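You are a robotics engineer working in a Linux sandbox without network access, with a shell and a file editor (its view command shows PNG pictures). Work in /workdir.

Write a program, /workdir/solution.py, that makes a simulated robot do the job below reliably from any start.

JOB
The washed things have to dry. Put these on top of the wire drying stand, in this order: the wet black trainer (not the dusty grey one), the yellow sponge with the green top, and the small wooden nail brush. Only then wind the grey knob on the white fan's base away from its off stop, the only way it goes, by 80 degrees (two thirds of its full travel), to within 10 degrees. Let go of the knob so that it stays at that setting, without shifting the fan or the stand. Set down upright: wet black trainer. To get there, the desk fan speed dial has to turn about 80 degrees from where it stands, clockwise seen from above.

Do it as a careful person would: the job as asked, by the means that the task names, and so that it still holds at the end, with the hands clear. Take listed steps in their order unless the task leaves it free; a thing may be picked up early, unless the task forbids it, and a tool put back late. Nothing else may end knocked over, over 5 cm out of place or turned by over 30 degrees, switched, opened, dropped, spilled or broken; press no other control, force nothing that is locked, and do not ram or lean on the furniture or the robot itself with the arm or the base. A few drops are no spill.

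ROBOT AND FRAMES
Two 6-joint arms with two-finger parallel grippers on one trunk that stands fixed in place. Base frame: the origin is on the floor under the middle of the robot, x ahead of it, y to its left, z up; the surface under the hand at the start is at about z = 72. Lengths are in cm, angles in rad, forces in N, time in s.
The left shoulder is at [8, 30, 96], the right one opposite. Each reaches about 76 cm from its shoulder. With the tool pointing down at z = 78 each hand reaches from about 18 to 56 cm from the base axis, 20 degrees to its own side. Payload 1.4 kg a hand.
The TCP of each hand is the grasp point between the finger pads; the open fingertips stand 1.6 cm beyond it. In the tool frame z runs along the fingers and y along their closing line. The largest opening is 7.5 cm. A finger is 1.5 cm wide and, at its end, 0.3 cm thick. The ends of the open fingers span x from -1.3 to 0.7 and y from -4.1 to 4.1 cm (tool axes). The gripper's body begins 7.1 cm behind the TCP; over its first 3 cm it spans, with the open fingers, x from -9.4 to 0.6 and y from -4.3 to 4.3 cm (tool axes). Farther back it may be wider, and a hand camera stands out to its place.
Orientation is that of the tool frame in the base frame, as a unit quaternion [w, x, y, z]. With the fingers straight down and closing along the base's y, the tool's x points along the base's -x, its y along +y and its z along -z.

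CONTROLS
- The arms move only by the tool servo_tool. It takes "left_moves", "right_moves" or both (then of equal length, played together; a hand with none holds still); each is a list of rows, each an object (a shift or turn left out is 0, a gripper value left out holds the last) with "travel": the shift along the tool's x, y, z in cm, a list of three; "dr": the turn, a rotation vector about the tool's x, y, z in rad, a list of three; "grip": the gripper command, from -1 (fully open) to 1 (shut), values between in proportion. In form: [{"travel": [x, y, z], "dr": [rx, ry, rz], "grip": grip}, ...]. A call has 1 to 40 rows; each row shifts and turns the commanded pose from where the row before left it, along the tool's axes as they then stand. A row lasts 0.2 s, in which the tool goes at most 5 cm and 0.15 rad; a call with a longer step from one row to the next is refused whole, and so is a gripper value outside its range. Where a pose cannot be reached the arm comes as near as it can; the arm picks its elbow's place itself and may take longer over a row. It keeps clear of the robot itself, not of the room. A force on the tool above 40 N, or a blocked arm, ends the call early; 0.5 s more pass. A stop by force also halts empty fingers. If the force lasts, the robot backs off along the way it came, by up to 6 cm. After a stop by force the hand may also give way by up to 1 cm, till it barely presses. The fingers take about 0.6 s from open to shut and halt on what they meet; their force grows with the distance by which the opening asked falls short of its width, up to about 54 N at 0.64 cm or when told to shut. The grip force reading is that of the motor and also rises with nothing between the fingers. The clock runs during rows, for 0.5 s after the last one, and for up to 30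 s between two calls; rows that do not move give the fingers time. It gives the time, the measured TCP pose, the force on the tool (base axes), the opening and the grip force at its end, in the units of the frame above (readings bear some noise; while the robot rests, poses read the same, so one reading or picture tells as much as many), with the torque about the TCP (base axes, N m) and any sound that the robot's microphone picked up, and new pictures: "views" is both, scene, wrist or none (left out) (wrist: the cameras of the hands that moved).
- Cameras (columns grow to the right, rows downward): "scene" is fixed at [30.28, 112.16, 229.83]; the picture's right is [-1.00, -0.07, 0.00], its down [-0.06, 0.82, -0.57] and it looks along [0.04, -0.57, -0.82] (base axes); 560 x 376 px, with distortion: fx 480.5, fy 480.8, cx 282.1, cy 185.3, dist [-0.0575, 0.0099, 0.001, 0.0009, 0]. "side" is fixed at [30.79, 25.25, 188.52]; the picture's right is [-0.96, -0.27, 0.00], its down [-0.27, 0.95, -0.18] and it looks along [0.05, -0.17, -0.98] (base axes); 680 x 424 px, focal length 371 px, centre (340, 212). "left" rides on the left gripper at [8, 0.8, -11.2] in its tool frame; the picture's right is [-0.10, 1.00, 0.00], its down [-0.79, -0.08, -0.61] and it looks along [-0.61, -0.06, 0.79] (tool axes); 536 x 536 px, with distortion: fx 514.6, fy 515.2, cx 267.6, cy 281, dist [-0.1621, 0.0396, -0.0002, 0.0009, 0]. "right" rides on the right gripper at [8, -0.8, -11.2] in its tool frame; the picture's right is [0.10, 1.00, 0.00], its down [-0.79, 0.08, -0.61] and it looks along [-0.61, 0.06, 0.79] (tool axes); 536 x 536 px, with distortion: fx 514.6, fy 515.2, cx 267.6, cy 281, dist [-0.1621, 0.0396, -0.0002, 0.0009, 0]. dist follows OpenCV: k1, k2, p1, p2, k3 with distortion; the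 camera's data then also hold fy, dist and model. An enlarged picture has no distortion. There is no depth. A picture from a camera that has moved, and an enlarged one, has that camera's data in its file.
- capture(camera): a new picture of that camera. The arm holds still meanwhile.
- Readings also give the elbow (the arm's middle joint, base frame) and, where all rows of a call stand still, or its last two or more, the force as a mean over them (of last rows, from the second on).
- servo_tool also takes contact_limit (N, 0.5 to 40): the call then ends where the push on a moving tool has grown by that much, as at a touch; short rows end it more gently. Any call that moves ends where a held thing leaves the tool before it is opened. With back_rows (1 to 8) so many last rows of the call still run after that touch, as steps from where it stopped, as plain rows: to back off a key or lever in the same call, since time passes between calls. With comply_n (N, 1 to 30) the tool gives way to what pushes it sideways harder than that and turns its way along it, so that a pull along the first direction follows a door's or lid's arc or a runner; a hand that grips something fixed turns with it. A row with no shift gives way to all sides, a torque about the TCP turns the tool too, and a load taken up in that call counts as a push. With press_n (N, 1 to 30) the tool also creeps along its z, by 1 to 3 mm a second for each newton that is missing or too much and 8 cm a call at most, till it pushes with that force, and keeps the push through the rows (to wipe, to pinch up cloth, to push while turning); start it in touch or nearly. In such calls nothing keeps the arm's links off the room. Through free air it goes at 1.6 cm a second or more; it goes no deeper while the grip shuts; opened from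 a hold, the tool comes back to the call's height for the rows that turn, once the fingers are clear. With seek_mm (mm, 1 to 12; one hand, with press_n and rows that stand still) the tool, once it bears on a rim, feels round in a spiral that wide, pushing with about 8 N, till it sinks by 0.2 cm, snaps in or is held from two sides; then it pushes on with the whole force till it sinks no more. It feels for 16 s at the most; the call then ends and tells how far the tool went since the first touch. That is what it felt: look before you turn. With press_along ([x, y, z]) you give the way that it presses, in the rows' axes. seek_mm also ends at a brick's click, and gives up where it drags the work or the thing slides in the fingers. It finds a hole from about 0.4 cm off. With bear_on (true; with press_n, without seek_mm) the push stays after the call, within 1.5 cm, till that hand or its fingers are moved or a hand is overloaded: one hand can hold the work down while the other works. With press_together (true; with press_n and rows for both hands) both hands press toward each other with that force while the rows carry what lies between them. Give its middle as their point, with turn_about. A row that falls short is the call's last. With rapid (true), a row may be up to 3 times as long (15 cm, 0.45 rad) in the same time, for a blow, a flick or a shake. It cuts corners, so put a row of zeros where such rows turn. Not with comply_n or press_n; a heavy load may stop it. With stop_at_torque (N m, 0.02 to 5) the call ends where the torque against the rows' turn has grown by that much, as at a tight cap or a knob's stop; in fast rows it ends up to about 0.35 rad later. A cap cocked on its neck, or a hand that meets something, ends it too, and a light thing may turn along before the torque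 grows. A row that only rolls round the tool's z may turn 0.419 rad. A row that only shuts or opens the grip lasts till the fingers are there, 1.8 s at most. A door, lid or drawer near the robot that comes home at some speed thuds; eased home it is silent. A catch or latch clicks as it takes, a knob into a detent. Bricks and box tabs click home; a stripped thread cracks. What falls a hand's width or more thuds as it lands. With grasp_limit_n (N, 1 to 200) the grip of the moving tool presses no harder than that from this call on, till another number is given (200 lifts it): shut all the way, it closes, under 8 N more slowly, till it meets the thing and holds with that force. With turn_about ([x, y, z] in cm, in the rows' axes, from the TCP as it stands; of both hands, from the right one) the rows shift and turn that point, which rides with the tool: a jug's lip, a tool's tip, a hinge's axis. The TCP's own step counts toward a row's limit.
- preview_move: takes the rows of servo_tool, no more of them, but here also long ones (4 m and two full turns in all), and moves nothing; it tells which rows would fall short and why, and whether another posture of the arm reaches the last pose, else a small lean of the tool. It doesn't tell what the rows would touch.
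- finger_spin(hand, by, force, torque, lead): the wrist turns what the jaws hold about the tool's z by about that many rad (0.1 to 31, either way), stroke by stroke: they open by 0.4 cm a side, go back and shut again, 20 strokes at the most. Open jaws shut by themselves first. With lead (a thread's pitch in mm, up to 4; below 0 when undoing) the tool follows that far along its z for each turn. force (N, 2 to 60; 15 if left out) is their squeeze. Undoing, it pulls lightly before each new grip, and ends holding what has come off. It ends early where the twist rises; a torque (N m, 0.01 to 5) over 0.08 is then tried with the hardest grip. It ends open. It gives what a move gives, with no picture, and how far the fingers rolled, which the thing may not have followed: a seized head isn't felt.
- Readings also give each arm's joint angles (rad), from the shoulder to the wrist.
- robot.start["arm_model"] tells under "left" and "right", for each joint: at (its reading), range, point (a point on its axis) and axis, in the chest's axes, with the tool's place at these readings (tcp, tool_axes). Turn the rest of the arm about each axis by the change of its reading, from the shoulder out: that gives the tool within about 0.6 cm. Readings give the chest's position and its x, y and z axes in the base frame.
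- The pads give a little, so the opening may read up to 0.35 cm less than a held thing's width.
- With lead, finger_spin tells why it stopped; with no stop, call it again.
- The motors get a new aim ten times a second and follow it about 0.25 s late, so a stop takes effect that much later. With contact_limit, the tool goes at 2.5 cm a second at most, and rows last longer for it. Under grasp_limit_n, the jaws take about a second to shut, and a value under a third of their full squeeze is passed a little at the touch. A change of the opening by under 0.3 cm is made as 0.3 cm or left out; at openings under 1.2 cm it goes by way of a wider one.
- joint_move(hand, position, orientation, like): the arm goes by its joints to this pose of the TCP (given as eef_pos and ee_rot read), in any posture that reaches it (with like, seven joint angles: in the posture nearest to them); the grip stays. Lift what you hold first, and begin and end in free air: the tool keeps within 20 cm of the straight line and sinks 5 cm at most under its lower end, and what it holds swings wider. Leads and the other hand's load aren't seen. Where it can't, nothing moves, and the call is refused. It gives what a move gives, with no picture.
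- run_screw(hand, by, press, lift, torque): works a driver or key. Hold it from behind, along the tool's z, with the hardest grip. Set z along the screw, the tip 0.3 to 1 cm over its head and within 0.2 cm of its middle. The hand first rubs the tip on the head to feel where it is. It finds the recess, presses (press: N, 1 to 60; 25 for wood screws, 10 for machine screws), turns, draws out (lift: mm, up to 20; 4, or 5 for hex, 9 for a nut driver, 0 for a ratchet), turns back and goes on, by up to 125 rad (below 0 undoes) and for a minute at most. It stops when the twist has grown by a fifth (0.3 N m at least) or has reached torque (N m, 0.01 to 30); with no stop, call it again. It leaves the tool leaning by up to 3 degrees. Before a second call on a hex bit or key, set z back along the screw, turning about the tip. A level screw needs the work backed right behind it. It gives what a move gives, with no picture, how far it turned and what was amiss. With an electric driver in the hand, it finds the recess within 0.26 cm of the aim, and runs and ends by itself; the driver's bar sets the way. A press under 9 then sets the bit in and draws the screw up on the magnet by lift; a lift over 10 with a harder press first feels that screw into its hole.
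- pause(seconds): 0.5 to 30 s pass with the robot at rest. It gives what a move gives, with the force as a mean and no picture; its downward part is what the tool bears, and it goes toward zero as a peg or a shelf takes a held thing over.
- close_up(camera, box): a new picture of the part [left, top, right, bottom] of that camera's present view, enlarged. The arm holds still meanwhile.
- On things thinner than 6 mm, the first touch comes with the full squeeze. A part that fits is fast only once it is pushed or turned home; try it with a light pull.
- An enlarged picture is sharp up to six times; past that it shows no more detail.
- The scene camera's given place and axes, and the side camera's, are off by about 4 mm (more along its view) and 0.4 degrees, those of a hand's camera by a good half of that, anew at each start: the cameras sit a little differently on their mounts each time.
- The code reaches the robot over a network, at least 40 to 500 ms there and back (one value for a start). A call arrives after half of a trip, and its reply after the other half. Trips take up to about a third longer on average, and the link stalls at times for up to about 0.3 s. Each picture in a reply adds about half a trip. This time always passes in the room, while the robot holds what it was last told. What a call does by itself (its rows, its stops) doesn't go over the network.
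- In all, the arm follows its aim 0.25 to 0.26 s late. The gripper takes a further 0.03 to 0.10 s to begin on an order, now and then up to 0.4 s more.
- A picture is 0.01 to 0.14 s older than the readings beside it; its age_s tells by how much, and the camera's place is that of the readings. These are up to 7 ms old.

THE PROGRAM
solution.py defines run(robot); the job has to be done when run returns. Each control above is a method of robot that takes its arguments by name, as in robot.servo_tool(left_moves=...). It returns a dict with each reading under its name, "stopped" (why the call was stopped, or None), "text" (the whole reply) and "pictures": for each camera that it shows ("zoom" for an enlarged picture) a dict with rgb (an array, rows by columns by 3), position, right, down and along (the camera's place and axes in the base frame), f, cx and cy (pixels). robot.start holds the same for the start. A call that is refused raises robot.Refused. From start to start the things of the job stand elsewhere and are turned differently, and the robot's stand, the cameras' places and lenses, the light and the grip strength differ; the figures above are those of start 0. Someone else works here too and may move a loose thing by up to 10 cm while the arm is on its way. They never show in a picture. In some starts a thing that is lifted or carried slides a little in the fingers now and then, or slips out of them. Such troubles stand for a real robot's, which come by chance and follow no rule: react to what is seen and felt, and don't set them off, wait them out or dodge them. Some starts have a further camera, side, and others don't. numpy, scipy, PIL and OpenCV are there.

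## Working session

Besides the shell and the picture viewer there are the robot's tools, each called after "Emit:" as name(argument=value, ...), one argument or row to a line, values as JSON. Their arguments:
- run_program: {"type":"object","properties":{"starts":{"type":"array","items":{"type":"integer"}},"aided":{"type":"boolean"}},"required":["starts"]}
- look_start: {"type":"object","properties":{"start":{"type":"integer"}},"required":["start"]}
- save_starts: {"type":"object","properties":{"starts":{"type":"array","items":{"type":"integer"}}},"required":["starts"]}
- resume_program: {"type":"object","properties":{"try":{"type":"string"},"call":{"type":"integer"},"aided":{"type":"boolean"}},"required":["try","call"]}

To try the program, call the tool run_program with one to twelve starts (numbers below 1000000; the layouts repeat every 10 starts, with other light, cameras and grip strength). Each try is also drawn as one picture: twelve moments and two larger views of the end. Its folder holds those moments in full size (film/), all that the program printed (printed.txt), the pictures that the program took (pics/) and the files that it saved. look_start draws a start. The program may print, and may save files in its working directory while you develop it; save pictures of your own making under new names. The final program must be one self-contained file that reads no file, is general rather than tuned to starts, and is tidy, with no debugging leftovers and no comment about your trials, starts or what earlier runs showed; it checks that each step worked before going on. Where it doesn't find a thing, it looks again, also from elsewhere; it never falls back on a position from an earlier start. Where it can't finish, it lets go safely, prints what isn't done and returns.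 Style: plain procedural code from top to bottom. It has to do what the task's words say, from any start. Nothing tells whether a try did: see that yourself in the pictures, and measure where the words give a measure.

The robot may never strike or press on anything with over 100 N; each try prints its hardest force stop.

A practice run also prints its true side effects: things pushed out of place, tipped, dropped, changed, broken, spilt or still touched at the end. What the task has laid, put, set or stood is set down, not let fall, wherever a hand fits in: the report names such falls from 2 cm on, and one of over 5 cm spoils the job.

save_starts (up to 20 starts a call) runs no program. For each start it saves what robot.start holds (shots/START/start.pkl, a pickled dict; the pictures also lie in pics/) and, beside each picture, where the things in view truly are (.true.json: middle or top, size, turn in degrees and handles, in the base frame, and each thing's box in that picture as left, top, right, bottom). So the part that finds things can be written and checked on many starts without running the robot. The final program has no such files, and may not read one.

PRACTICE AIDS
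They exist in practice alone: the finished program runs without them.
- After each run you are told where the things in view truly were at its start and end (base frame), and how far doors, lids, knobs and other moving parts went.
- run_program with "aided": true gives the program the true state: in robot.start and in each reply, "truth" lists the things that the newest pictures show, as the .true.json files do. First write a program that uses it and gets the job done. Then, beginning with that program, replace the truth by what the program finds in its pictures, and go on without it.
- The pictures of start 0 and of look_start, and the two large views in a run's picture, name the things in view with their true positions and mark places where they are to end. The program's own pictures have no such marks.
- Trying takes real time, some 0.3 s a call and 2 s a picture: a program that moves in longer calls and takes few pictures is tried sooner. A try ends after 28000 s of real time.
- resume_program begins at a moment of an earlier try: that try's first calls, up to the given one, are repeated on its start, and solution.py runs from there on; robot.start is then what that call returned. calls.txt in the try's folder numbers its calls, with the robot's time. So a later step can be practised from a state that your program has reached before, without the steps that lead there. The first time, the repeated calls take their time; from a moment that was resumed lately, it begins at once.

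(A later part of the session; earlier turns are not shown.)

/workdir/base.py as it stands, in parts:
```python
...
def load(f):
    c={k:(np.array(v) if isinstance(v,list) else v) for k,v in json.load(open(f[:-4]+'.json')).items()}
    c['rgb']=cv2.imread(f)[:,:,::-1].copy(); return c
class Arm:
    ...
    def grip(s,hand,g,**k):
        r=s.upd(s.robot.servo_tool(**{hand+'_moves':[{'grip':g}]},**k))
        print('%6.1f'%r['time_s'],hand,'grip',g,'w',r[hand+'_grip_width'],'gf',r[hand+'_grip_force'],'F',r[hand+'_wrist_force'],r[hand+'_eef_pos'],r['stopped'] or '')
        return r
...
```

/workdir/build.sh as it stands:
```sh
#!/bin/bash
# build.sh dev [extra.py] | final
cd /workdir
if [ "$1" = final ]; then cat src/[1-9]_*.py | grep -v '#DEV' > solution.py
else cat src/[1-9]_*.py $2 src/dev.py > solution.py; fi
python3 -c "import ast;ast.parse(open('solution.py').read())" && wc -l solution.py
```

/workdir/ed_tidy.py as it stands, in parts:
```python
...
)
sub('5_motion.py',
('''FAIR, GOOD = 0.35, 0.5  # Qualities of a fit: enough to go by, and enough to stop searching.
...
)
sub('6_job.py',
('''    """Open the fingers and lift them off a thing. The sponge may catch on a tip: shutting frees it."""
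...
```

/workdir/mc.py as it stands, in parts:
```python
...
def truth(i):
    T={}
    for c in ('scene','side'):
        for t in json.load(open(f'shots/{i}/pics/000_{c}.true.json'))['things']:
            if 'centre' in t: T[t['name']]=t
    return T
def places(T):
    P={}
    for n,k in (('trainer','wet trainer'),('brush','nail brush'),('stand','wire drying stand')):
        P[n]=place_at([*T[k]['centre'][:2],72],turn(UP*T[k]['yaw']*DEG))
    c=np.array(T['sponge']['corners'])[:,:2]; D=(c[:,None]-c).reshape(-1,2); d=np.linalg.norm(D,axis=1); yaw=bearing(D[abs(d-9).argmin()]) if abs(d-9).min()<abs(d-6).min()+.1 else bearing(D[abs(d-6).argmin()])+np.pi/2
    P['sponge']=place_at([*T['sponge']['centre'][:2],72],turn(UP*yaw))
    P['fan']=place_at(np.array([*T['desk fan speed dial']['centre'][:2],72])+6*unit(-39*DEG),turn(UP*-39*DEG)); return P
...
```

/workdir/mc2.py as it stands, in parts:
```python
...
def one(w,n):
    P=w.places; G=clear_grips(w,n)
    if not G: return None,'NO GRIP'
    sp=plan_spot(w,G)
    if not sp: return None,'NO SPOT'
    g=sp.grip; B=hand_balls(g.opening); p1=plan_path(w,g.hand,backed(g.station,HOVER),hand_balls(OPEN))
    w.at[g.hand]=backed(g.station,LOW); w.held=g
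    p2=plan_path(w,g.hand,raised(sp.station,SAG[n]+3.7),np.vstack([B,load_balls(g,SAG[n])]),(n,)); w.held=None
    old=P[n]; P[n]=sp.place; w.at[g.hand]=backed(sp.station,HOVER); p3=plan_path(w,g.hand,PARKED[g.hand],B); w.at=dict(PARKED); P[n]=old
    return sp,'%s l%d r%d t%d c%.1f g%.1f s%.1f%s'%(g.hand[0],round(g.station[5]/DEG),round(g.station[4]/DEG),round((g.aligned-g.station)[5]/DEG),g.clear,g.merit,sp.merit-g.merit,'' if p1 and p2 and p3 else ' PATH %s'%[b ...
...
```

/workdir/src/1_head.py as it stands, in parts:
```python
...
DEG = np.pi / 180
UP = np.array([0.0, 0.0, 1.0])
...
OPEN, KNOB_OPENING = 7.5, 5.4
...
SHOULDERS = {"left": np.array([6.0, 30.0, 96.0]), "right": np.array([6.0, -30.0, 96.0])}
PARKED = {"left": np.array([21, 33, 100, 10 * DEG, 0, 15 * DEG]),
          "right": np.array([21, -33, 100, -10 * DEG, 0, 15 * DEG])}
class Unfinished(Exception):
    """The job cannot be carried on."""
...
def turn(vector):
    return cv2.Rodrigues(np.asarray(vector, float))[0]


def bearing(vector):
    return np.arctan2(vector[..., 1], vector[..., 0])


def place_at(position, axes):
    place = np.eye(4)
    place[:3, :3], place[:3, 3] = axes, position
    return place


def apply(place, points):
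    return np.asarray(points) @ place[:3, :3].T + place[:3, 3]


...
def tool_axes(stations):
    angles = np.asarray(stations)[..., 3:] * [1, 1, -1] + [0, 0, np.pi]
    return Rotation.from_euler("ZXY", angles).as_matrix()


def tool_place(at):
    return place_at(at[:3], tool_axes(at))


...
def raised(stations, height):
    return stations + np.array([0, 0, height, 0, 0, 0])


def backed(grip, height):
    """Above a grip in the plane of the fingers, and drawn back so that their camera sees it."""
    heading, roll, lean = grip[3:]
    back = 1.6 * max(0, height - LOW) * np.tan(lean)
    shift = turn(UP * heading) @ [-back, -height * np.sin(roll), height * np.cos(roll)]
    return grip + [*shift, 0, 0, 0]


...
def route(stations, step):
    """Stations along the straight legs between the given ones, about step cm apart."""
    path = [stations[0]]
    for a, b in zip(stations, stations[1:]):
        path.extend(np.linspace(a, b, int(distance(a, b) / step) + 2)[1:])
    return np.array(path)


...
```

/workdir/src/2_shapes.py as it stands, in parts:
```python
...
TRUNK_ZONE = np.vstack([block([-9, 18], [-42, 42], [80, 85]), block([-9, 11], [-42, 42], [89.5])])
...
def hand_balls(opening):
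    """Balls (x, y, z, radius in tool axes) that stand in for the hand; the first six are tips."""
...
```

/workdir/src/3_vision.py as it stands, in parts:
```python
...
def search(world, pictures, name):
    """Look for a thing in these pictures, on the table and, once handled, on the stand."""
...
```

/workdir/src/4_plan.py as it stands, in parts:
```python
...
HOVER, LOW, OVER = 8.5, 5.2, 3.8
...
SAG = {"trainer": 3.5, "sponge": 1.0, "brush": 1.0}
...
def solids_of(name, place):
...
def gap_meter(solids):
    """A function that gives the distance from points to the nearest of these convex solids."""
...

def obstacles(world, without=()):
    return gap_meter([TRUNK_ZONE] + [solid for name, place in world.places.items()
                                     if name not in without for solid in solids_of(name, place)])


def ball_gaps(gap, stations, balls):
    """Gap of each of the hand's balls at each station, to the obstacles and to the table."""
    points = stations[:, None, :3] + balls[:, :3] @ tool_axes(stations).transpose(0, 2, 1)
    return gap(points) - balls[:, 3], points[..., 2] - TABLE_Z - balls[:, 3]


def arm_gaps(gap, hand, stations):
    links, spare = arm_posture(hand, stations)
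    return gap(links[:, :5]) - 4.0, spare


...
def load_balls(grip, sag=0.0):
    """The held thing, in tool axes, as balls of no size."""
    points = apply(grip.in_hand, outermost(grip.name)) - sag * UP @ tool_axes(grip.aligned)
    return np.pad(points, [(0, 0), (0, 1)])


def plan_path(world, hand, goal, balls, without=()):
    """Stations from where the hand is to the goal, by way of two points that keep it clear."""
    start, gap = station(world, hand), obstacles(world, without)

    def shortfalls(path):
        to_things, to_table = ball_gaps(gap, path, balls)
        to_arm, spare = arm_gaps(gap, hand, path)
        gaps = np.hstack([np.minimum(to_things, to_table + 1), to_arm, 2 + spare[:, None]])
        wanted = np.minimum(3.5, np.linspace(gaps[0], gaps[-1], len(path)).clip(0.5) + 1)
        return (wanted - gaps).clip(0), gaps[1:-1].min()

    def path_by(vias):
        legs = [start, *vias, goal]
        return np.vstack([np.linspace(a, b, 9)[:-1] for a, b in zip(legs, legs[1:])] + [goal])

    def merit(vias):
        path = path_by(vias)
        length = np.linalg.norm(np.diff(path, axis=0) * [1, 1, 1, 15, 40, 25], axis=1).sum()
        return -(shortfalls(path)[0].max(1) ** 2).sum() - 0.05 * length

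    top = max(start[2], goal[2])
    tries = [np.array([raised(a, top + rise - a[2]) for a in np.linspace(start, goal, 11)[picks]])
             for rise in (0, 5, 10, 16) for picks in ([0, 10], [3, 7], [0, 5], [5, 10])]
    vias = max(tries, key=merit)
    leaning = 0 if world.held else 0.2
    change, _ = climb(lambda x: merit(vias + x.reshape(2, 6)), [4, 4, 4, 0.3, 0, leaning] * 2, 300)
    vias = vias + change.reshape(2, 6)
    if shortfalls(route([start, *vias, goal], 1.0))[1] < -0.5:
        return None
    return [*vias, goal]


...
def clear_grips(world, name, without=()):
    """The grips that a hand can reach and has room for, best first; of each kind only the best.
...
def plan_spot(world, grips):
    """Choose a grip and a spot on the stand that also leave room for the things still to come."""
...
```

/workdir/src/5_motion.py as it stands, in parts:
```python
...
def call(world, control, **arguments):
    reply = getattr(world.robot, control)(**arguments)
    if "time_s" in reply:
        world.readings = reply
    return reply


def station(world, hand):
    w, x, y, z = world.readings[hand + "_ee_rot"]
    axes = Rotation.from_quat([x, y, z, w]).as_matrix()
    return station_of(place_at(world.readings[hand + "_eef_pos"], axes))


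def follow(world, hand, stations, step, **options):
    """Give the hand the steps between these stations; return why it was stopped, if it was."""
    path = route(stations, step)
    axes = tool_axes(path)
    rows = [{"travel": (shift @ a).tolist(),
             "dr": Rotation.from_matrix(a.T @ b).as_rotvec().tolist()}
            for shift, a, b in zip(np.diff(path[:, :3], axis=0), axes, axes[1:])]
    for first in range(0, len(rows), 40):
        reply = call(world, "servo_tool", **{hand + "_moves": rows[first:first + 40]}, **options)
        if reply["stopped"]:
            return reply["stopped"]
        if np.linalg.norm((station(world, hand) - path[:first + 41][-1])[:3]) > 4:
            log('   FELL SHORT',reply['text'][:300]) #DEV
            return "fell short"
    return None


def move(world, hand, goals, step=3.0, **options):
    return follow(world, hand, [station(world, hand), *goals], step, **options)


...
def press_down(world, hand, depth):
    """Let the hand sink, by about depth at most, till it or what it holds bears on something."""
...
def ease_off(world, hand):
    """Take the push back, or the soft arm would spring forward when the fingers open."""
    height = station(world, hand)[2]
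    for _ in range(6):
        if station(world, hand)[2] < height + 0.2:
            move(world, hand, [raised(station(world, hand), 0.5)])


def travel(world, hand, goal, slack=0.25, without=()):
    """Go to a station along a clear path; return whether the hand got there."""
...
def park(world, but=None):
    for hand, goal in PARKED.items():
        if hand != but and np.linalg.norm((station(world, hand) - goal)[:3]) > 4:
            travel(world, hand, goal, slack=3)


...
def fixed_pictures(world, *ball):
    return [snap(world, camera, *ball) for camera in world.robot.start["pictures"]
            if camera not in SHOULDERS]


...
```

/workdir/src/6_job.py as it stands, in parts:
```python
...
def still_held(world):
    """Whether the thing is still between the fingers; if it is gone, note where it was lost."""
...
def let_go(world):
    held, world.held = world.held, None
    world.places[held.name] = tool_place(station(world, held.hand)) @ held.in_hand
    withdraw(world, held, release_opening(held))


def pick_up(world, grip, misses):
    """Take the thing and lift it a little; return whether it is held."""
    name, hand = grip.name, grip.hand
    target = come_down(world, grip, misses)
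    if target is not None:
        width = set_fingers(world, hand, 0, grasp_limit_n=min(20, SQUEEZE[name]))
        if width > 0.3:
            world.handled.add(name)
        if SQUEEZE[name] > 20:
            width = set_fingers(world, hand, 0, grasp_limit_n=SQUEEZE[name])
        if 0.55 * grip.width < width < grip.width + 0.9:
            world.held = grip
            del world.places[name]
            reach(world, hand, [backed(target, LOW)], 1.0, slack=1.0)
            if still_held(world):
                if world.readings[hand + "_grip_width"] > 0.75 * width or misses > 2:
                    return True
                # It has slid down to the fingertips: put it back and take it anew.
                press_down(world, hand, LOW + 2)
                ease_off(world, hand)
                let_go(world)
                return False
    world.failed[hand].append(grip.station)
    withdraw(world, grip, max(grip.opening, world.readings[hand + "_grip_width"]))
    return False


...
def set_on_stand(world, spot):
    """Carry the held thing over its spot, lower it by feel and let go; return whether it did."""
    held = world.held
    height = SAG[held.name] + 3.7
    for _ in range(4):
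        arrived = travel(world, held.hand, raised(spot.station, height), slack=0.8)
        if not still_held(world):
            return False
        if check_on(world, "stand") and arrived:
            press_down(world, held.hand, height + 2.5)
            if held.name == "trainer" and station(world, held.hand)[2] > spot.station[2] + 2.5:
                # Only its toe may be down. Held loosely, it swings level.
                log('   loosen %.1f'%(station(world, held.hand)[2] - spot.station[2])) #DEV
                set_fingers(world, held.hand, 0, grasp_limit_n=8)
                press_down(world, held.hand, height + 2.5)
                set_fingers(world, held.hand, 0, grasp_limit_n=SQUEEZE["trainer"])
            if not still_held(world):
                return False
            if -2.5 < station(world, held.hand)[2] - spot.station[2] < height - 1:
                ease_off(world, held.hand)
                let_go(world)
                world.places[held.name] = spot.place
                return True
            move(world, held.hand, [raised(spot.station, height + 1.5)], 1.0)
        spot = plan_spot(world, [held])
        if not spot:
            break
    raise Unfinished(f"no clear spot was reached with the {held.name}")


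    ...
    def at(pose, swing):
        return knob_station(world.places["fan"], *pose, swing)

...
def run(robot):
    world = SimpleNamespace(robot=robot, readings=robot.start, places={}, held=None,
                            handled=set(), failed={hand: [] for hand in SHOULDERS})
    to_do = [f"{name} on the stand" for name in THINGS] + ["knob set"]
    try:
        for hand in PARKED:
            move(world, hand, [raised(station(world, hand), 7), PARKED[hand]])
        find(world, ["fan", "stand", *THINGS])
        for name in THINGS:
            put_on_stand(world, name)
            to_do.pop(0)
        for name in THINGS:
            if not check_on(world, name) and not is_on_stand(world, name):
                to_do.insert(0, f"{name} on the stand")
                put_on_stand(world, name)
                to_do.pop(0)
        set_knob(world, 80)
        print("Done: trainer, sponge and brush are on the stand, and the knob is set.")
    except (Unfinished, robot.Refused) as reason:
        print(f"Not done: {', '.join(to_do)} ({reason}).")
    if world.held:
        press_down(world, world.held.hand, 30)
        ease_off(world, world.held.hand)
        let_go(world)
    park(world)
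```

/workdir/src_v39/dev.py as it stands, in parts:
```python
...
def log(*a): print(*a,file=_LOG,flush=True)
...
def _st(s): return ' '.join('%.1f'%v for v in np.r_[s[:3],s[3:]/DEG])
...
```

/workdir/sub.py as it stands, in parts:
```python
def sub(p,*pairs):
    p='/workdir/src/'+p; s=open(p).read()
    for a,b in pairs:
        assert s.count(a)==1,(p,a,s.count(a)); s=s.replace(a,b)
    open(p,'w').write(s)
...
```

```bash
cd /workdir && export OMP_NUM_THREADS=1 OPENBLAS_NUM_THREADS=1; cat mc.py | head -30; cat > t46.py <<'E'
exec(open('mc2.py').read().split("if __name__")[0])
P=places(truth(8))
print({k:(v[:3,3].round(1),round(bearing(v[:3,0])/DEG)) for k,v in P.items()})
for dx,dy,h in [(0,0,42),(-1,-.5,39),(-.5,0,39),(-1,0,42),(-1.2,-.8,42)]:
    P['trainer']=place_at([38.9-.7+dx,25.4-.6+dy,72],turn(UP*h*DEG))
    w=SimpleNamespace(places=P,at=dict(PARKED),held=None,failed={'left':[],'right':[]})
    G=clear_grips(w,'trainer'); print([(g.hand[0],g.kind,round(g.merit,1),round(g.clear,1)) for g in G])
    sp=plan_spot(w,G); print('chosen',sp.grip.hand,sp.grip.kind)
    for g in [g for g in G if g.hand=='right'][:2]:
        sp=plan_spot(w,[g])
        if not sp: print('no spot'); continue
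        w.at[g.hand]=backed(g.station,LOW); w.held=g
        B=np.vstack([hand_balls(.9),load_balls(g,3.5)])
        p=plan_path(w,g.hand,raised(sp.station,7.2),B,('trainer',))
        gap=obstacles(w,('trainer',)); s=w.at[g.hand][None]
        a,b=ball_gaps(gap,s,B); c,d=arm_gaps(gap,g.hand,s)
        print(g.kind,bool(p),'things',a.min().round(1),a.argmin(),'table',b.min().round(1),'arm',c.min().round(1),'spare',d.round(1), (sp.station*[1,1,1,57,57,57]).round())
        w.held=None; w.at=dict(PARKED)
E
python3 t46.py
```

```text
import sys,time,json
exec(''.join(open('src/'+f).read() for f in('1_head.py','2_shapes.py','4_plan.py')))
from sheet import sheet
def station(w,h): return w.at[h]
def truth(i):
    T={}
    for c in ('scene','side'):
        for t in json.load(open(f'shots/{i}/pics/000_{c}.true.json'))['things']:
            if 'centre' in t: T[t['name']]=t
    return T
def places(T):
    P={}
    for n,k in (('trainer','wet trainer'),('brush','nail brush'),('stand','wire drying stand')):
        P[n]=place_at([*T[k]['centre'][:2],72],turn(UP*T[k]['yaw']*DEG))
    c=np.array(T['sponge']['corners'])[:,:2]; D=(c[:,None]-c).reshape(-1,2); d=np.linalg.norm(D,axis=1); yaw=bearing(D[abs(d-9).argmin()]) if abs(d-9).min()<abs(d-6).min()+.1 else bearing(D[abs(d-6).argmin()])+np.pi/2
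    P['sponge']=place_at([*T['sponge']['centre'][:2],72],turn(UP*yaw))
    P['fan']=place_at(np.array([*T['desk fan speed dial']['centre'][:2],72])+6*unit(-39*DEG),turn(UP*-39*DEG)); return P
def draw(im,P,col): cv2.polylines(im,[cv2.convexHull((np.c_[55-P[:,1],85-P[:,0]]*4).astype(np.int32))],True,col,1)
ims=[]
for i in (eval(sys.argv[1]) if __name__=='__main__' else []):
    rng=np.random.default_rng(i); P=places(truth(i%10)); im=np.zeros((290,420,3),np.uint8)
    if i>=10:
        for n in('trainer','sponge','brush','stand'):
            for k in range(100):
                s=2 if n=='stand' else 6
                Q=nudged(P[n],np.r_[rng.uniform(-s,s,2),0],UP*rng.uniform(-3.2,3.2),P[n][:3,3])
                w=SimpleNamespace(places=P); C=apply(Q,CORNERS[n]*[1,1,0.1])
                if obstacles(w,(n,))(C).min()>2 and C[:,0].min()>21 and gap_meter(solids_of(n,Q))(np.vstack([apply(P[m],CORNERS[m]) for m in P if m!=n])).min()>2: P[n]=Q; break
    w=SimpleNamespace(places=P,at=dict(PARKED),held=None); out=[]; t0=time.time()
    for n in P:
{'trainer': (array([36.9, 36.9, 72. ]), 47), 'brush': (array([24.9,  5.3, 72. ]), 91), 'stand': (array([49.9,  3.6, 72. ]), 176), 'sponge': (array([ 30., -29.,  72.]), 41), 'fan': (array([ 61., -32.,  72.]), -39)}
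[('l', (1, 1, 40), np.float64(-2.0), np.float64(1.0)), ('r', (1, 1, 40), np.float64(-2.0), np.float64(1.0)), ('l', (1, 1, 28), np.float64(-2.4), np.float64(0.2)), ('l', (1, 1, 22), np.float64(-2.5), np.float64(0.2)), ('l', (1, 1, 34), np.float64(-2.6), np.float64(0.2)), ('r', (1, 1, 34), np.float64(-2.6), np.float64(0.2)), ('r', (1, 1, 28), np.float64(-3.0), np.float64(0.2)), ('l', (1, 1, 3), np.float64(-3.9), np.float64(0.7)), ('l', (1, 1, 12), np.float64(-4.6), np.float64(0.1)), ('l', (1, -1, 28), np.float64(-5.6), np.float64(0.2)), ('l', (1, -1, 12), np.float64(-6.2), np.float64(-0.1)), ('l', (1, -1, 22), np.float64(-7.2), np.float64(-0.3)), ('l', (1, -1, 3), np.float64(-7.9), np.float64(-0.5))]
chosen left (1, 1, 40)
(1, 1, 40) True things 1.3 27 table 1.6 arm 9.6 spare [4.6] [51.  1. 91. 57.  8. 40.]
(1, 1, 34) True things 1.4 7 table 1.6 arm 10.2 spare [3.8] [50.  1. 91. 47.  8. 34.]
[('l', (1, 1, 34), np.float64(-1.1), np.float64(0.9)), ('r', (1, 1, 34), np.float64(-1.1), np.float64(0.9)), ('l', (1, 1, 40), np.float64(-1.2), np.float64(0.7)), ('r', (1, 1, 40), np.float64(-1.2), np.float64(0.7)), ('l', (1, 1, 28), np.float64(-1.9), np.float64(0.3)), ('r', (1, 1, 28), np.float64(-2.1), np.float64(0.3)), ('l', (1, 1, 12), np.float64(-2.1), np.float64(0.5)), ('l', (1, 1, 22), np.float64(-2.3), np.float64(0.3)), ('l', (1, 1, 3), np.float64(-2.4), np.float64(0.5)), ('r', (1, 1, 22), np.float64(-3.4), np.float64(0.3)), ('l', (1, -1, 22), np.float64(-4.6), np.float64(0.4)), ('l', (-1, -1, 22), np.float64(-6.1), np.float64(-0.7)), ('l', (1, -1, 12), np.float64(-6.1), np.float64(-0.0)), ('l', (-1, -1, 28), np.float64(-6.4), np.float64(-0.6)), ('l', (1, -1, 3), np.float64(-7.1), np.float64(-0.3))]
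chosen left (1, 1, 34)
(1, 1, 34) True things 2.1 27 table 1.6 arm 10.2 spare [4.2] [50.  1. 91. 47.  8. 34.]
(1, 1, 40) True things 2.5 7 table 1.6 arm 9.6 spare [6.3] [51.  1. 91. 57.  8. 40.]
[('l', (1, 1, 40), np.float64(-0.6), np.float64(1.1)), ('r', (1, 1, 40), np.float64(-0.6), np.float64(1.1)), ('l', (1, 1, 12), np.float64(-1.6), np.float64(0.6)), ('l', (1, 1, 28), np.float64(-1.9), np.float64(0.3)), ('l', (1, 1, 22), np.float64(-2.0), np.float64(0.3)), ('l', (1, 1, 34), np.float64(-2.4), np.float64(0.5)), ('r', (1, 1, 34), np.float64(-2.4), np.float64(0.5)), ('r', (1, 1, 28), np.float64(-2.4), np.float64(0.3)), ('l', (1, 1, 3), np.float64(-3.3), np.float64(0.6)), ('l', (1, -1, 12), np.float64(-5.0), np.float64(0.3)), ('l', (1, -1, 22), np.float64(-5.5), np.float64(0.2)), ('l', (1, -1, 3), np.float64(-8.2), np.float64(-0.4))]
chosen left (1, 1, 40)
(1, 1, 40) True things 1.6 27 table 1.6 arm 9.6 spare [5.2] [51.  1. 91. 57.  8. 40.]
(1, 1, 34) True things 2.4 27 table 1.6 arm 10.2 spare [3.6] [50.  1. 91. 47.  8. 34.]
[('l', (1, 1, 40), np.float64(-0.2), np.float64(1.2)), ('r', (1, 1, 40), np.float64(-0.2), np.float64(1.2)), ('l', (1, 1, 12), np.float64(-1.0), np.float64(0.8)), ('l', (1, 1, 34), np.float64(-1.7), np.float64(0.7)), ('r', (1, 1, 34), np.float64(-1.7), np.float64(0.7)), ('l', (1, 1, 28), np.float64(-1.9), np.float64(0.3)), ('r', (1, 1, 28), np.float64(-2.2), np.float64(0.3)), ('l', (1, 1, 22), np.float64(-2.2), np.float64(0.5)), ('l', (1, 1, 3), np.float64(-3.6), np.float64(0.3)), ('r', (1, 1, 22), np.float64(-4.4), np.float64(0.3)), ('l', (1, -1, 22), np.float64(-4.7), np.float64(0.3)), ('l', (1, -1, 28), np.float64(-5.5), np.float64(0.2)), ('l', (1, -1, 12), np.float64(-5.6), np.float64(0.1)), ('l', (-1, -1, 22), np.float64(-7.0), np.float64(-0.7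)), ('l', (-1, -1, 28), np.float64(-7.6), np.float64(-0.6)), ('l', (1, -1, 3), np.float64(-7.8), np.float64(-0.5))]
chosen left (1, 1, 40)
(1, 1, 40) True things 1.6 27 table 1.6 arm 9.6 spare [5.8] [51.  1. 91. 57.  8. 40.]
(1, 1, 34) True things 2.4 27 table 1.6 arm 10.2 spare [4.1] [50.  1. 91. 47.  8. 34.]
[('l', (1, 1, 34), np.float64(-1.1), np.float64(0.8)), ('r', (1, 1, 34), np.float64(-1.1), np.float64(0.8)), ('l', (1, 1, 40), np.float64(-1.5), np.float64(0.8)), ('r', (1, 1, 40), np.float64(-1.5), np.float64(0.8)), ('l', (1, 1, 28), np.float64(-1.9), np.float64(0.3)), ('r', (1, 1, 28), np.float64(-1.9), np.float64(0.3)), ('l', (1, 1, 22), np.float64(-2.3), np.float64(0.3)), ('l', (1, 1, 3), np.float64(-3.0), np.float64(0.4)), ('r', (1, 1, 22), np.float64(-3.2), np.float64(0.3)), ('l', (1, 1, 12), np.float64(-3.7), np.float64(0.3)), ('l', (1, -1, 3), np.float64(-3.9), np.float64(0.5)), ('l', (1, -1, 22), np.float64(-4.6), np.float64(0.3)), ('l', (1, -1, 28), np.float64(-4.8), np.float64(0.3)), ('l', (1, -1, 12), np.float64(-5.7), np.float64(-0.0)), ('l', (-1, -1, 28), np.float64(-6.7), np.float64(-0.7)), ('l', (-1, -1, 22), np.float64(-6.7), np.float64(-0.6))]
chosen left (1, 1, 34)
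(1, 1, 34) True things 2.3 9 table 1.6 arm 10.2 spare [4.9] [50.  1. 91. 47.  8. 34.]
(1, 1, 40) True things 1.4 27 table 1.6 arm 9.6 spare [6.6] [51.  1. 91. 57.  8. 40.]
```

```bash
cd /workdir && cat > v/x.py <<'E'

def run(robot):
    st=robot.start
    st['pictures']={c:robot.capture(camera=c)['pictures'][c] for c in('scene','side')}
    world = SimpleNamespace(robot=robot, readings=robot.start, places={}, held=None,
                            handled=set(), failed={hand: [] for hand in SHOULDERS})
    pics=fixed_pictures(world)
    for n in ("fan","stand","sponge","brush"):
        world.places[n],q=search(world,pics,n); print(n,q,world.places[n][:3,3].round(1),bearing(world.places[n][:3,0])/DEG)
    s=station(world,'right'); print(_st(s))
    import pickle; pickle.dump((world.places,s),open('st.pkl','wb'))
E
./build.sh dev v/x.py; ls runs/076_start1018/pics
```

```text
1602 solution.py
000_left.json
000_left.png
000_right.json
000_right.png
000_scene.json
000_scene.png
000_side.json
000_side.png
003_scene.json
003_scene.png
004_side.json
004_side.png
008_left.json
008_left.png
011_zoom.json
011_zoom.png
012_zoom.json
012_zoom.png
016_left.json
016_left.png
024_scene.json
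024_scene.png
025_side.json
025_side.png
026_zoom.json
026_zoom.png
027_zoom.json
027_zoom.png
032_right.json
032_right.png
035_right.json
035_right.png
044_zoom.json
044_zoom.png
045_zoom.json
045_zoom.png
046_zoom.json
046_zoom.png
048_zoom.json
048_zoom.png
049_zoom.json
049_zoom.png
051_zoom.json
051_zoom.png
052_zoom.json
052_zoom.png
054_zoom.json
054_zoom.png
```

Emit:
resume_program(
  try="076_start1018",
  call=34,
  aided=true,
)

```text
start 1018: the program ran to its end; ended at 76 s after 4 calls; force stops 0; side effects: wet shoe is still touched; picture: runs/079_start1018/film.png
truly, at the start (base frame, cm): wet trainer middle [36.9, 36.9, 77.5], turned 47.0 degrees; wire drying stand top [49.9, 3.6, 84.8], turned 176.0 degrees; sponge middle [30.0, -29.0, 73.6]; nail brush middle [24.9, 5.3, 73.7], turned 91.0 degrees; desk fan speed dial middle [56.3, -28.2, 76.7], turned to 0.0 degrees (shut 0.0, open 120.0); wire drying stand middle [49.9, 3.6, 78.4], turned 176.0 degrees; desk fan vanes middle [58.5, -30.0, 98.5], turned to -0.6 degrees (shut 0.0, open 180.0); desk fan middle [61.7, -32.6, 91.9], turned -129.0 degrees
truly, at the end (base frame, cm): wet trainer middle [38.1, 24.4, 78.2], turned 42.0 degrees; wire drying stand top [49.9, 3.6, 84.8], turned 176.0 degrees; sponge middle [30.0, -29.0, 73.6]; nail brush middle [24.9, 5.3, 73.7], turned 91.0 degrees; desk fan speed dial middle [56.3, -28.2, 76.7], turned to 0.0 degrees (shut 0.0, open 120.0); wire drying stand middle [49.9, 3.6, 78.4], turned 176.0 degrees
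truly, parts that move: desk fan speed dial turns from 0 (shut) to 120 (open) degrees: 0 at the start, 0 to 0 on the way, 0 at the end; desk fan vanes turns from 0 (shut) to 180 (open) degrees: -0.6 at the start, -0.6 to -0.6 on the way, -0.6 at the end
fan 0.86066073179245 [ 60.3 -32.8  72. ] -45.87474357653154
stand 0.7362117767333984 [48.6  3.3 72. ] -2.9848635864731383
sponge 0.6693098545074463 [ 29.9 -29.7  72. ] 42.621599833996875
brush 0.3914111852645874 [24.3  5.  72. ] 80.0427839838202
33.1 22.0 79.7 43.2 6.4 28.8
```

```bash
cd /workdir && cat > v/x.py <<'E'

def run(robot):
    st=robot.start
    print(st['text'][:900]); print(st['stopped'])
    world = SimpleNamespace(robot=robot, readings=robot.start, places={}, held=None,
                            handled=set(), failed={hand: [] for hand in SHOULDERS})
    s=station(world,'right'); print(_st(s))
    r=call(world,'pause',seconds=1); print(_st(station(world,'right')), r['right_wrist_force'])
    for k in range(3):
        stopped=move(world,'right',[raised(station(world,'right'),3)],1.0)
        print(stopped,_st(station(world,'right')), world.readings['right_wrist_force'], world.readings['text'][-300:])
E
./build.sh dev v/x.py
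```

```text
1602 solution.py
```

Emit:
resume_program(
  try="076_start1018",
  call=34,
  aided=true,
)

```text
start 1018: the program ran to its end; ended at 82 s after 4 calls; force stops 0; side effects: wet shoe is still touched; picture: runs/080_start1018/film.png
truly, at the start (base frame, cm): wet trainer middle [36.9, 36.9, 77.5], turned 47.0 degrees; wire drying stand top [49.9, 3.6, 84.8], turned 176.0 degrees; sponge middle [30.0, -29.0, 73.6]; nail brush middle [24.9, 5.3, 73.7], turned 91.0 degrees; desk fan speed dial middle [56.3, -28.2, 76.7], turned to 0.0 degrees (shut 0.0, open 120.0); wire drying stand middle [49.9, 3.6, 78.4], turned 176.0 degrees; desk fan vanes middle [58.5, -30.0, 98.5], turned to -0.6 degrees (shut 0.0, open 180.0); desk fan middle [61.7, -32.6, 91.9], turned -129.0 degrees
truly, at the end (base frame, cm): wet trainer middle [37.8, 24.1, 87.1], turned 42.0 degrees; wire drying stand top [49.9, 3.6, 84.8], turned 176.0 degrees; sponge middle [30.0, -29.0, 73.6]; nail brush middle [24.9, 5.3, 73.7], turned 91.0 degrees; desk fan speed dial middle [56.3, -28.2, 76.7], turned to 0.0 degrees (shut 0.0, open 120.0); wire drying stand middle [49.9, 3.6, 78.4], turned 176.0 degrees
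truly, parts that move: desk fan speed dial turns from 0 (shut) to 120 (open) degrees: 0 at the start, 0 to 0 on the way, 0 at the end; desk fan vanes turns from 0 (shut) to 180 (open) degrees: -0.6 at the start, -0.6 to -0.6 on the way, -0.6 at the end
time_s: 75.6
left_eef_pos: [20.93, 32.89, 100.2]
left_ee_rot: [0.134, -0.091, 0.987, 0.016]
left_wrist_force: [0.6, -0.3, -0.9]
left_torque: [-0.01, -0.02, 0.01]
left_grip_width: 7.5
left_grip_force: 0.1
left_joint angles: [-0.183, -0.538, 0.0, 2.114, 1.293, 1.578, 0.0]
left_elbow: [-5.31, 27.91, 118.7]
right_eef_pos: [33.14, 21.96, 79.7]
right_ee_rot: [0.211, -0.343, 0.904, 0.142]
right_wrist_force: [0.6, 2.2, -5.3]
right_torque: [0.04, 0.1, 0.07]
right_grip_width: 0.7
right_grip_force: 37.5
right_joint angles: [1.082, 1.117, 0.0, 0.887, 0.628, 1.634, 0.34]
right_elbow: [18.11, -7.31, 107.6]
right joints allow a turn about the tool's z of: [1.745, -2.443]
chest position: [-0.01, 0.02, 96.0]
chest axes: [[1.0, 0.0, 0.0], [0.0, 1.0, 0.0], [0.0, 0.0, 1.0]]
None
33.1 22.0 79.7 43.2 6.4 28.8
33.1 21.9 79.7 43.2 6.4 28.8 [2.1, 5.2, -5.0]
None 33.0 21.6 82.3 43.0 6.3 28.0 [0.3, 0.0, -5.2] _width: 0.7
right_grip_force: 37.7
right_joint angles: [1.08, 1.087, 0.0, 0.836, 0.723, 1.632, 0.342]
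right_elbow: [17.89, -7.6, 108.3]
right joints allow a turn about the tool's z of: [1.745, -2.443]
chest position: [-0.01, 0.02, 96.0]
chest axes: [[1.0, 0.0, 0.0], [0.0, 1.0, 0.0], [0.0, 0.0, 1.0]]
None 33.0 21.6 85.5 43.0 6.4 28.1 [-1.4, -3.4, -6.9] idth: 0.7
right_grip_force: 37.4
right_joint angles: [1.08, 1.065, 0.0, 0.754, 0.824, 1.632, 0.342]
right_elbow: [17.82, -7.89, 108.79]
right joints allow a turn about the tool's z of: [1.745, -0.698]
chest position: [-0.01, 0.02, 96.0]
chest axes: [[1.0, 0.0, 0.0], [0.0, 1.0, 0.0], [0.0, 0.0, 1.0]]
None 33.0 21.6 88.7 43.0 6.8 28.4 [-0.3, -1.4, -5.0] idth: 0.7
right_grip_force: 37.4
right_joint angles: [1.08, 1.065, 0.0, 0.628, 0.941, 1.627, 0.346]
right_elbow: [17.82, -7.89, 108.79]
right joints allow a turn about the tool's z of: [1.745, -2.443]
chest position: [-0.01, 0.02, 96.0]
chest axes: [[1.0, 0.0, 0.0], [0.0, 1.0, 0.0], [0.0, 0.0, 1.0]]
```

```bash
cd /workdir && grep -l "FELL SHORT" runs/*/log.txt; grep -B3 "FELL SHORT" runs/07[0-5]*/log.txt | cut -c1-170 | head -40; python3 - <<'E'
import glob,re
# lift shortfall statistics for the trainer
out=[]
for f in sorted(glob.glob('/workdir/runs/0[5-7]*/log.txt')):
    L=[l for l in open(f) if re.match(r'\s*\d+\.\d [lr] n',l) or l.startswith('   target') or l.startswith('== plan')]
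    name=None
    for i,l in enumerate(L):
        if l.startswith('== plan'): name=l.split()[2]
        if l.startswith('   target') and name=='trainer' and i+3<len(L):
            t=[float(x) for x in l.split()[1:4]]
            if 'grip 1.00' in L[i+1] and 'grip 1.00' in L[i+2] and 'grip' not in L[i+3]:
                p=L[i+3].split(); z=float(p[5]); z0=float(L[i+2].split()[7]); hand=p[1]
                d=((t[0]-6)**2+(t[1]-(30 if hand=='l' else -30))**2+(t[2]-96)**2)**.5
                out.append((round(t[2]+5.2-z,1),round(z0-t[2],1),round(d),f.split('/')[-2]))
out.sort(reverse=True); print(len(out)); print(out[:15])
E
```

```text
runs/070_start178/log.txt
runs/071_start182/log.txt
runs/078_start1018/log.txt
runs/070_start178/log.txt- 242.0 l n5  26.5 1.3 80.8 -132.7 15.3 14.1 w 6.16 F [1 0 1]  
runs/070_start178/log.txt-   aside 0.54
runs/070_start178/log.txt- 242.8 l n5  26.5 1.3 80.8 -132.7 15.3 14.1 w 6.16 F [0 0 1]  
runs/070_start178/log.txt:   FELL SHORT time_s: 242.8
--
runs/070_start178/log.txt- 288.6 l n6  26.1 3.5 80.5 -131.3 28.1 35.2 w 6.16 F [2 1 1]  
runs/070_start178/log.txt-   aside 0.14
runs/070_start178/log.txt- 289.4 l n5  26.1 3.5 80.5 -131.3 28.1 35.2 w 6.16 F [0 0 1]  
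runs/070_start178/log.txt:   FELL SHORT time_s: 289.4
--
runs/070_start178/log.txt- 338.2 l n5  26.8 1.3 80.8 -132.6 15.3 14.3 w 6.16 F [1 1 1]  
runs/070_start178/log.txt-   aside 0.60
runs/070_start178/log.txt- 339.1 l n5  26.7 1.4 80.8 -132.6 15.3 14.3 w 6.16 F [1 0 1]  
runs/070_start178/log.txt:   FELL SHORT time_s: 339.1
--
runs/071_start182/log.txt- 151.3 l n6  54.9 13.7 100.7 -14.5 -7.5 25.2 w 4.39 F [ 0 -1  1]  
runs/071_start182/log.txt- 152.2 l n1 grip -0.17 55.0 13.6 100.8 -14.6 -7.5 25.5 w 4.39 F [ 3 -1  1]  
runs/071_start182/log.txt- 153.2 l n8  55.0 13.7 101.2 -14.7 -7.5 26.1 w 4.39 F [-3  0 -1]  
runs/071_start182/log.txt:   FELL SHORT time_s: 153.2
88
[(3.8, -0.1, 61, '060_start163'), (3.0, 0.4, 54, '060_start165'), (2.9, 0.4, 50, '075_start212'), (2.9, 0.3, 55, '057_start145'), (2.8, 0.5, 59, '062_start175'), (2.8, 0.4, 56, '071_start185'), (2.8, 0.3, 55, '074_start195'), (2.8, 0.1, 56, '059_start155'), (2.8, 0.0, 53, '062_start176'), (2.8, -0.1, 56, '075_start205'), (2.8, -0.2, 56, '057_start143'), (2.7, 0.2, 55, '057_start146'), (2.7, 0.2, 53, '075_start203'), (2.7, 0.1, 55, '062_start175'), (2.7, 0.0, 53, '075_start206')]
```

```bash
cd /workdir && export OMP_NUM_THREADS=1 OPENBLAS_NUM_THREADS=1; python3 - <<'E'
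from sub import *
sub('4_plan.py',
('''    def shortfalls(path):
        to_things, to_table = ball_gaps(gap, path, balls)
        to_arm, spare = arm_gaps(gap, hand, path)
        gaps = np.hstack([np.minimum(to_things, to_table + 1), to_arm, 2 + spare[:, None]])
        wanted = np.minimum(3.5, np.linspace(gaps[0], gaps[-1], len(path)).clip(0.5) + 1)
        return (wanted - gaps).clip(0), gaps[1:-1].min()

    def path_by(vias):
        legs = [start, *vias, goal]
        return np.vstack([np.linspace(a, b, 9)[:-1] for a, b in zip(legs, legs[1:])] + [goal])

    def merit(vias):
        path = path_by(vias)
        length = np.linalg.norm(np.diff(path, axis=0) * [1, 1, 1, 15, 40, 25], axis=1).sum()
        return -(shortfalls(path)[0].max(1) ** 2).sum() - 0.05 * length
''','''    def gaps_along(path):
        to_things, to_table = ball_gaps(gap, path, balls)
        to_arm, spare = arm_gaps(gap, hand, path)
        return np.hstack([np.minimum(to_things, to_table + 1), to_arm, 2 + spare[:, None]])

    def merit(vias):
        legs = [start, *vias, goal]
        path = np.vstack([np.linspace(a, b, 9)[:-1] for a, b in zip(legs, legs[1:])] + [goal])
        gaps = gaps_along(path)
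        wanted = np.minimum(3.5, np.linspace(gaps[0], gaps[-1], len(path)).clip(0.5) + 1)
        length = np.linalg.norm(np.diff(path, axis=0) * [1, 1, 1, 15, 40, 25], axis=1).sum()
        return -((wanted - gaps).clip(0).max(1) ** 2).sum() - 0.05 * length
'''),
('''    if shortfalls(route([start, *vias, goal], 1.0))[1] < -0.5:
        return None
    return [*vias, goal]
''','''    gaps = gaps_along(route([start, *vias, goal], 1.0))[:-1]
    # What is too close at the start has to come clear along the way.
    least = np.minimum(-0.5, gaps[0] - 0.6 + 0.3 * np.arange(len(gaps))[:, None])
    return [*vias, goal] if (gaps > least).all() else None
'''))
sub('5_motion.py',
('''    path = route(stations, step)
    axes = tool_axes(path)
''','''    path = route(stations, step)
    axes = tool_axes(path)
    lag = 7 if world.held else 4  # The soft joints yield to a load.
'''),
('''path[:first + 41][-1])[:3]) > 4:''','''path[:first + 41][-1])[:3]) > lag:'''))
sub('6_job.py',
('''def pick_up(world, grip, misses):''','''def put_down(world, depth):
    """Set the held thing down on whatever is below it."""
    press_down(world, world.held.hand, depth)
    ease_off(world, world.held.hand)
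    let_go(world)


def pick_up(world, grip, misses):'''),
('''                # It has slid down to the fingertips: put it back and take it anew.
                press_down(world, hand, LOW + 2)
                ease_off(world, hand)
                let_go(world)
                return False
''','''                put_down(world, LOW + 2)  # It has slid to the fingertips and must be taken anew.
                return False
'''),
('''    raise Unfinished(f"no clear spot was reached with the {held.name}")
''','''    world.failed[held.hand].append(held.station)
    travel(world, held.hand, backed(held.station, LOW), slack=0.8)
    if still_held(world):
        put_down(world, 30)
    return False
'''),
('''        press_down(world, world.held.hand, 30)
        ease_off(world, world.held.hand)
        let_go(world)
    park(world)''','''        put_down(world, 30)
    park(world)'''),
('''    """Carry the held thing over its spot, lower it by feel and let go; return whether it did."""
''','''    """Carry the held thing over its spot, lower it by feel and let go; return whether it did.

    If no spot can be reached with this grip, the thing goes back to where it was taken.
    """
'''))
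E
cat build.sh; cat src/*dev* 2>/dev/null | head -5; ls src; grep -n "shortfalls" -r src/ x_*.py mc*.py
```

```text
#!/bin/bash
# build.sh dev [extra.py] | final
cd /workdir
if [ "$1" = final ]; then cat src/[1-9]_*.py | grep -v '#DEV' > solution.py
else cat src/[1-9]_*.py $2 src/dev.py > solution.py; fi
python3 -c "import ast;ast.parse(open('solution.py').read())" && wc -l solution.py


# ================= DEV HARNESS
import pickle as _pk, time as _tm, traceback as _tb
_LOG=open('log.txt','w'); _T={}; _REC=[]; _IMS=[]; _S={'pic':None}
1_head.py
2_shapes.py
3_vision.py
4_plan.py
5_motion.py
6_job.py
dev.py
```

```bash
cd /workdir && export OMP_NUM_THREADS=1 OPENBLAS_NUM_THREADS=1; cp runs/079_start1018/st.pkl v/st.pkl; cat > t46.py <<'E'
exec(open('mc2.py').read().split("if __name__")[0])
import pickle
P,s=pickle.load(open('v/st.pkl','rb'))
P['trainer']=place_at([38.2,24.8,72],turn(UP*42*DEG))
w=SimpleNamespace(places=P,at=dict(PARKED),held=None,failed={'left':[],'right':[]})
G=clear_grips(w,'trainer')
for g in [g for g in G if g.hand=='right'][:3]:
    sp=plan_spot(w,[g]); w.at[g.hand]=s; w.held=g
    B=np.vstack([hand_balls(.9),load_balls(g,3.5)])
    p=plan_path(w,g.hand,raised(sp.station,7.2),B,('trainer',))
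    gap=obstacles(w,('trainer',))
    a,b=ball_gaps(gap,s[None],B); print(g.kind,'things',a.min().round(1),'table',b.min().round(1), p and [(x*[1,1,1,57,57,57]).round() for x in p])
    w.held=None; w.at=dict(PARKED)
E
python3 t46.py
cat > v/x.py <<'E'

_pp=plan_path; _N={'n':0}
def plan_path(world,hand,goal,balls,without=()):
    if world.held and goal[2]>88:
        k=world.held.name; _N[k]=_N.get(k,0)+1
        if _N[k]<=4: log('   FORCED NONE'); return None
    return _pp(world,hand,goal,balls,without)
E
./build.sh dev v/x.py; grep -n "plan_path" src/dev.py
```

```text
(1, 1, 28) things 0.4 table -1.7 [array([ 16.,  19., 102.,  52.,   7.,  28.]), array([ 30.,   7., 102.,  28.,   7.,  28.]), array([42., -1., 98.,  8.,  8., 28.])]
(1, 1, 34) things 0.4 table -2.6 [array([ 18.,  22., 101.,  62.,   7.,  30.]), array([ 32.,   8., 101.,  30.,   7.,  32.]), array([44., -1., 98.,  8.,  8., 34.])]
(1, 1, 40) things 0.4 table -3.8 [array([ 18.,  22., 101.,  70.,   7.,  32.]), array([43.,  5., 99., 68.,  7., 36.]), array([50., -1., 98., 68.,  8., 40.])]
1606 solution.py
56:_plan_path=plan_path
57:def plan_path(world,hand,goal,*a,**k):
58:    p=_plan_path(world,hand,goal,*a,**k); log('   path',' > '.join(_st(s) for s in p) if p else 'NONE to '+_st(goal)); return p
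```

```bash
cd /workdir && export OMP_NUM_THREADS=1 OPENBLAS_NUM_THREADS=1; python3 - <<'E'
from sub import *
sub('4_plan.py',
('''def obstacles(world, without=()):
    return gap_meter([TRUNK_ZONE] + [solid for name, place in world.places.items()
                                     if name not in without for solid in solids_of(name, place)])
''','''def obstacles(world, without=(), more=()):
    solids = [solid for name, place in world.places.items() if name not in without
              for solid in solids_of(name, place)]
    return gap_meter([TRUNK_ZONE, *solids, *more])
'''),
('''    start, gap = station(world, hand), obstacles(world, without)
''','''    # The arms keep clear of each other by themselves, but know nothing of a load.
    idle = [apply(tool_place(station(world, other)), hand_balls(OPEN)[:, :3])
            for other in SHOULDERS if world.held and other != hand]
    start, gap = station(world, hand), obstacles(world, without, idle)
'''))
E
python3 t46.py; grep -n "without" src/5_motion.py src/6_job.py; ./build.sh dev v/x.py
```

```text
(1, 1, 28) things 0.4 table -1.7 [array([ 16.,  18., 102.,  50.,   7.,  28.]), array([ 23.,  16., 103.,  45.,   7.,  28.]), array([42., -1., 98.,  8.,  8., 28.])]
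(1, 1, 34) things 0.4 table -2.6 [array([ 18.,  19., 101.,  48.,   7.,  30.]), array([38.,  4., 99., 17.,  7., 32.]), array([44., -1., 98.,  8.,  8., 34.])]
(1, 1, 40) things 0.4 table -3.8 [array([ 22.,  20., 103.,  59.,   7.,  32.]), array([43.,  4., 99., 69.,  7., 36.]), array([50., -1., 98., 68.,  8., 40.])]
src/5_motion.py:75:def travel(world, hand, goal, slack=0.25, without=()):
src/5_motion.py:80:    path = plan_path(world, hand, goal, balls, without)
src/6_job.py:291:    hand, gap = "right", obstacles(world, without=("fan",))
1610 solution.py
```

```bash
cd /workdir && export OMP_NUM_THREADS=1 OPENBLAS_NUM_THREADS=1; python3 - <<'E'
from sub import *
sub('4_plan.py',
('def plan_path(world, hand, goal, balls, without=()):','def plan_path(world, hand, goal, balls):'),
('obstacles(world, without, idle)','obstacles(world, more=idle)'))
sub('5_motion.py',
('def travel(world, hand, goal, slack=0.25, without=()):','def travel(world, hand, goal, slack=0.25):'),
('plan_path(world, hand, goal, balls, without)','plan_path(world, hand, goal, balls)'))
s=open('mc2.py').read()
s=s.replace("p2=plan_path(w,g.hand,raised(sp.station,SAG[n]+3.7),np.vstack([B,load_balls(g,SAG[n])]),(n,)); w.held=None","keep=P.pop(n); p2=plan_path(w,g.hand,raised(sp.station,SAG[n]+3.7),np.vstack([hand_balls(g.width),load_balls(g,SAG[n])])); w.held=None; P[n]=keep")
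open('mc2.py','w').write(s)
E
cat > v/x.py <<'E'

_pp=plan_path; _N={'n':0}
def plan_path(world,hand,goal,balls):
    if world.held and goal[2]>88:
        k=world.held.name; _N[k]=_N.get(k,0)+1
        if _N[k]<=4: log('   FORCED NONE'); return None
    return _pp(world,hand,goal,balls)
E
./build.sh dev v/x.py; grep -n "travel(" src/*.py | grep -v "def " | cut -c1-150
```

```text
1610 solution.py
src/5_motion.py:89:            travel(world, hand, goal, slack=3)
src/5_motion.py:123:            if travel(world, hand, at, slack=3):
src/5_motion.py:163:    if travel(world, hand, backed(grips[0].station, HOVER), slack=0.8):
src/6_job.py:64:    if not travel(world, hand, backed(target, HOVER), slack=0.8):
src/6_job.py:143:    arrived = travel(world, held.hand, raised(spot.station, height), slack=0.8)
src/6_job.py:166:        arrived = travel(world, held.hand, raised(spot.station, height), slack=0.8)
src/6_job.py:189:    travel(world, held.hand, backed(held.station, LOW), slack=0.8)
src/6_job.py:236:    return any(travel(world, "right", knob_station(world.places["fan"], *outlook, swing), slack=0.6)
```

Emit:
run_program(
  starts=[228,223],
  aided=true,
)

```text
start 228: the program ran to its end; ended at 514 s after 269 calls; force stops 0; side effects: none; picture: runs/081_start228/film.png
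truly, at the start (base frame, cm): wet trainer middle [36.9, 36.9, 77.5], turned 47.0 degrees; wire drying stand top [49.9, 3.6, 84.8], turned 176.0 degrees; sponge middle [30.0, -29.0, 73.6]; nail brush middle [24.9, 5.3, 73.7], turned 91.0 degrees; desk fan speed dial middle [56.3, -28.2, 76.7], turned to 0.0 degrees (shut 0.0, open 120.0); wire drying stand middle [49.9, 3.6, 78.4], turned 176.0 degrees; desk fan vanes middle [58.5, -30.0, 98.5], turned to -0.6 degrees (shut 0.0, open 180.0); desk fan middle [61.7, -32.6, 91.9], turned -129.0 degrees
truly, at the end (base frame, cm): wet trainer middle [55.7, 4.4, 90.3], turned -58.0 degrees; wire drying stand top [49.9, 3.6, 84.8], turned 177.0 degrees; sponge middle [43.3, -1.1, 86.4]; nail brush middle [40.8, 8.7, 86.5], turned 108.0 degrees; desk fan speed dial middle [56.3, -28.2, 76.7], turned to 78.4 degrees (shut 0.0, open 120.0); desk fan vanes middle [58.5, -30.0, 98.5], turned to 105876.3 degrees (shut 0.0, open 180.0); desk fan middle [61.7, -32.6, 91.9], turned -129.0 degrees
truly, parts that move: desk fan speed dial turns from 0 (shut) to 120 (open) degrees: 0 at the start, 0 to 78.4 on the way, 78.4 at the end; desk fan vanes turns from 0 (shut) to 180 (open) degrees: -0.6 at the start, -0.6 to 105876 on the way, 105876 at the end
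Done: trainer, sponge and brush are on the stand, and the knob is set.

start 223: the program ran to its end; ended at 464 s after 266 calls; force stops 0; side effects: none; picture: runs/081_start223/film.png
truly, at the start (base frame, cm): wet trainer middle [49.3, 30.1, 77.5], turned 180.0 degrees; wire drying stand top [58.8, 0.8, 84.8], turned -180.0 degrees; sponge middle [33.5, -22.6, 73.6]; nail brush middle [28.6, 0.5, 73.7], turned 42.0 degrees; desk fan speed dial middle [61.3, -28.2, 76.7], turned to 0.0 degrees (shut 0.0, open 120.0); desk fan vanes middle [63.5, -30.0, 98.5], turned to -0.6 degrees (shut 0.0, open 180.0); desk fan middle [66.7, -32.6, 91.9], turned -129.0 degrees; wire drying stand middle [58.8, 0.8, 78.4], turned -180.0 degrees
truly, at the end (base frame, cm): wet trainer middle [53.3, 7.2, 90.3], turned 156.0 degrees; wire drying stand top [58.8, 0.8, 84.8], turned -180.0 degrees; sponge middle [64.9, -4.2, 86.4]; nail brush middle [50.1, -3.1, 86.5], turned 133.0 degrees; desk fan speed dial middle [61.3, -28.2, 76.7], turned to 78.5 degrees (shut 0.0, open 120.0); desk fan vanes middle [63.5, -30.0, 98.5], turned to 87023.6 degrees (shut 0.0, open 180.0)
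truly, parts that move: desk fan speed dial turns from 0 (shut) to 120 (open) degrees: 0 at the start, 0 to 78.5 on the way, 78.5 at the end; desk fan vanes turns from 0 (shut) to 180 (open) degrees: -0.6 at the start, -0.6 to 87023.6 on the way, 87023.6 at the end
Done: trainer, sponge and brush are on the stand, and the knob is set.
```

```bash
cd /workdir && rm -rf src_v40 && cp -r src src_v40 && ./build.sh dev
```

```text
1603 solution.py
```

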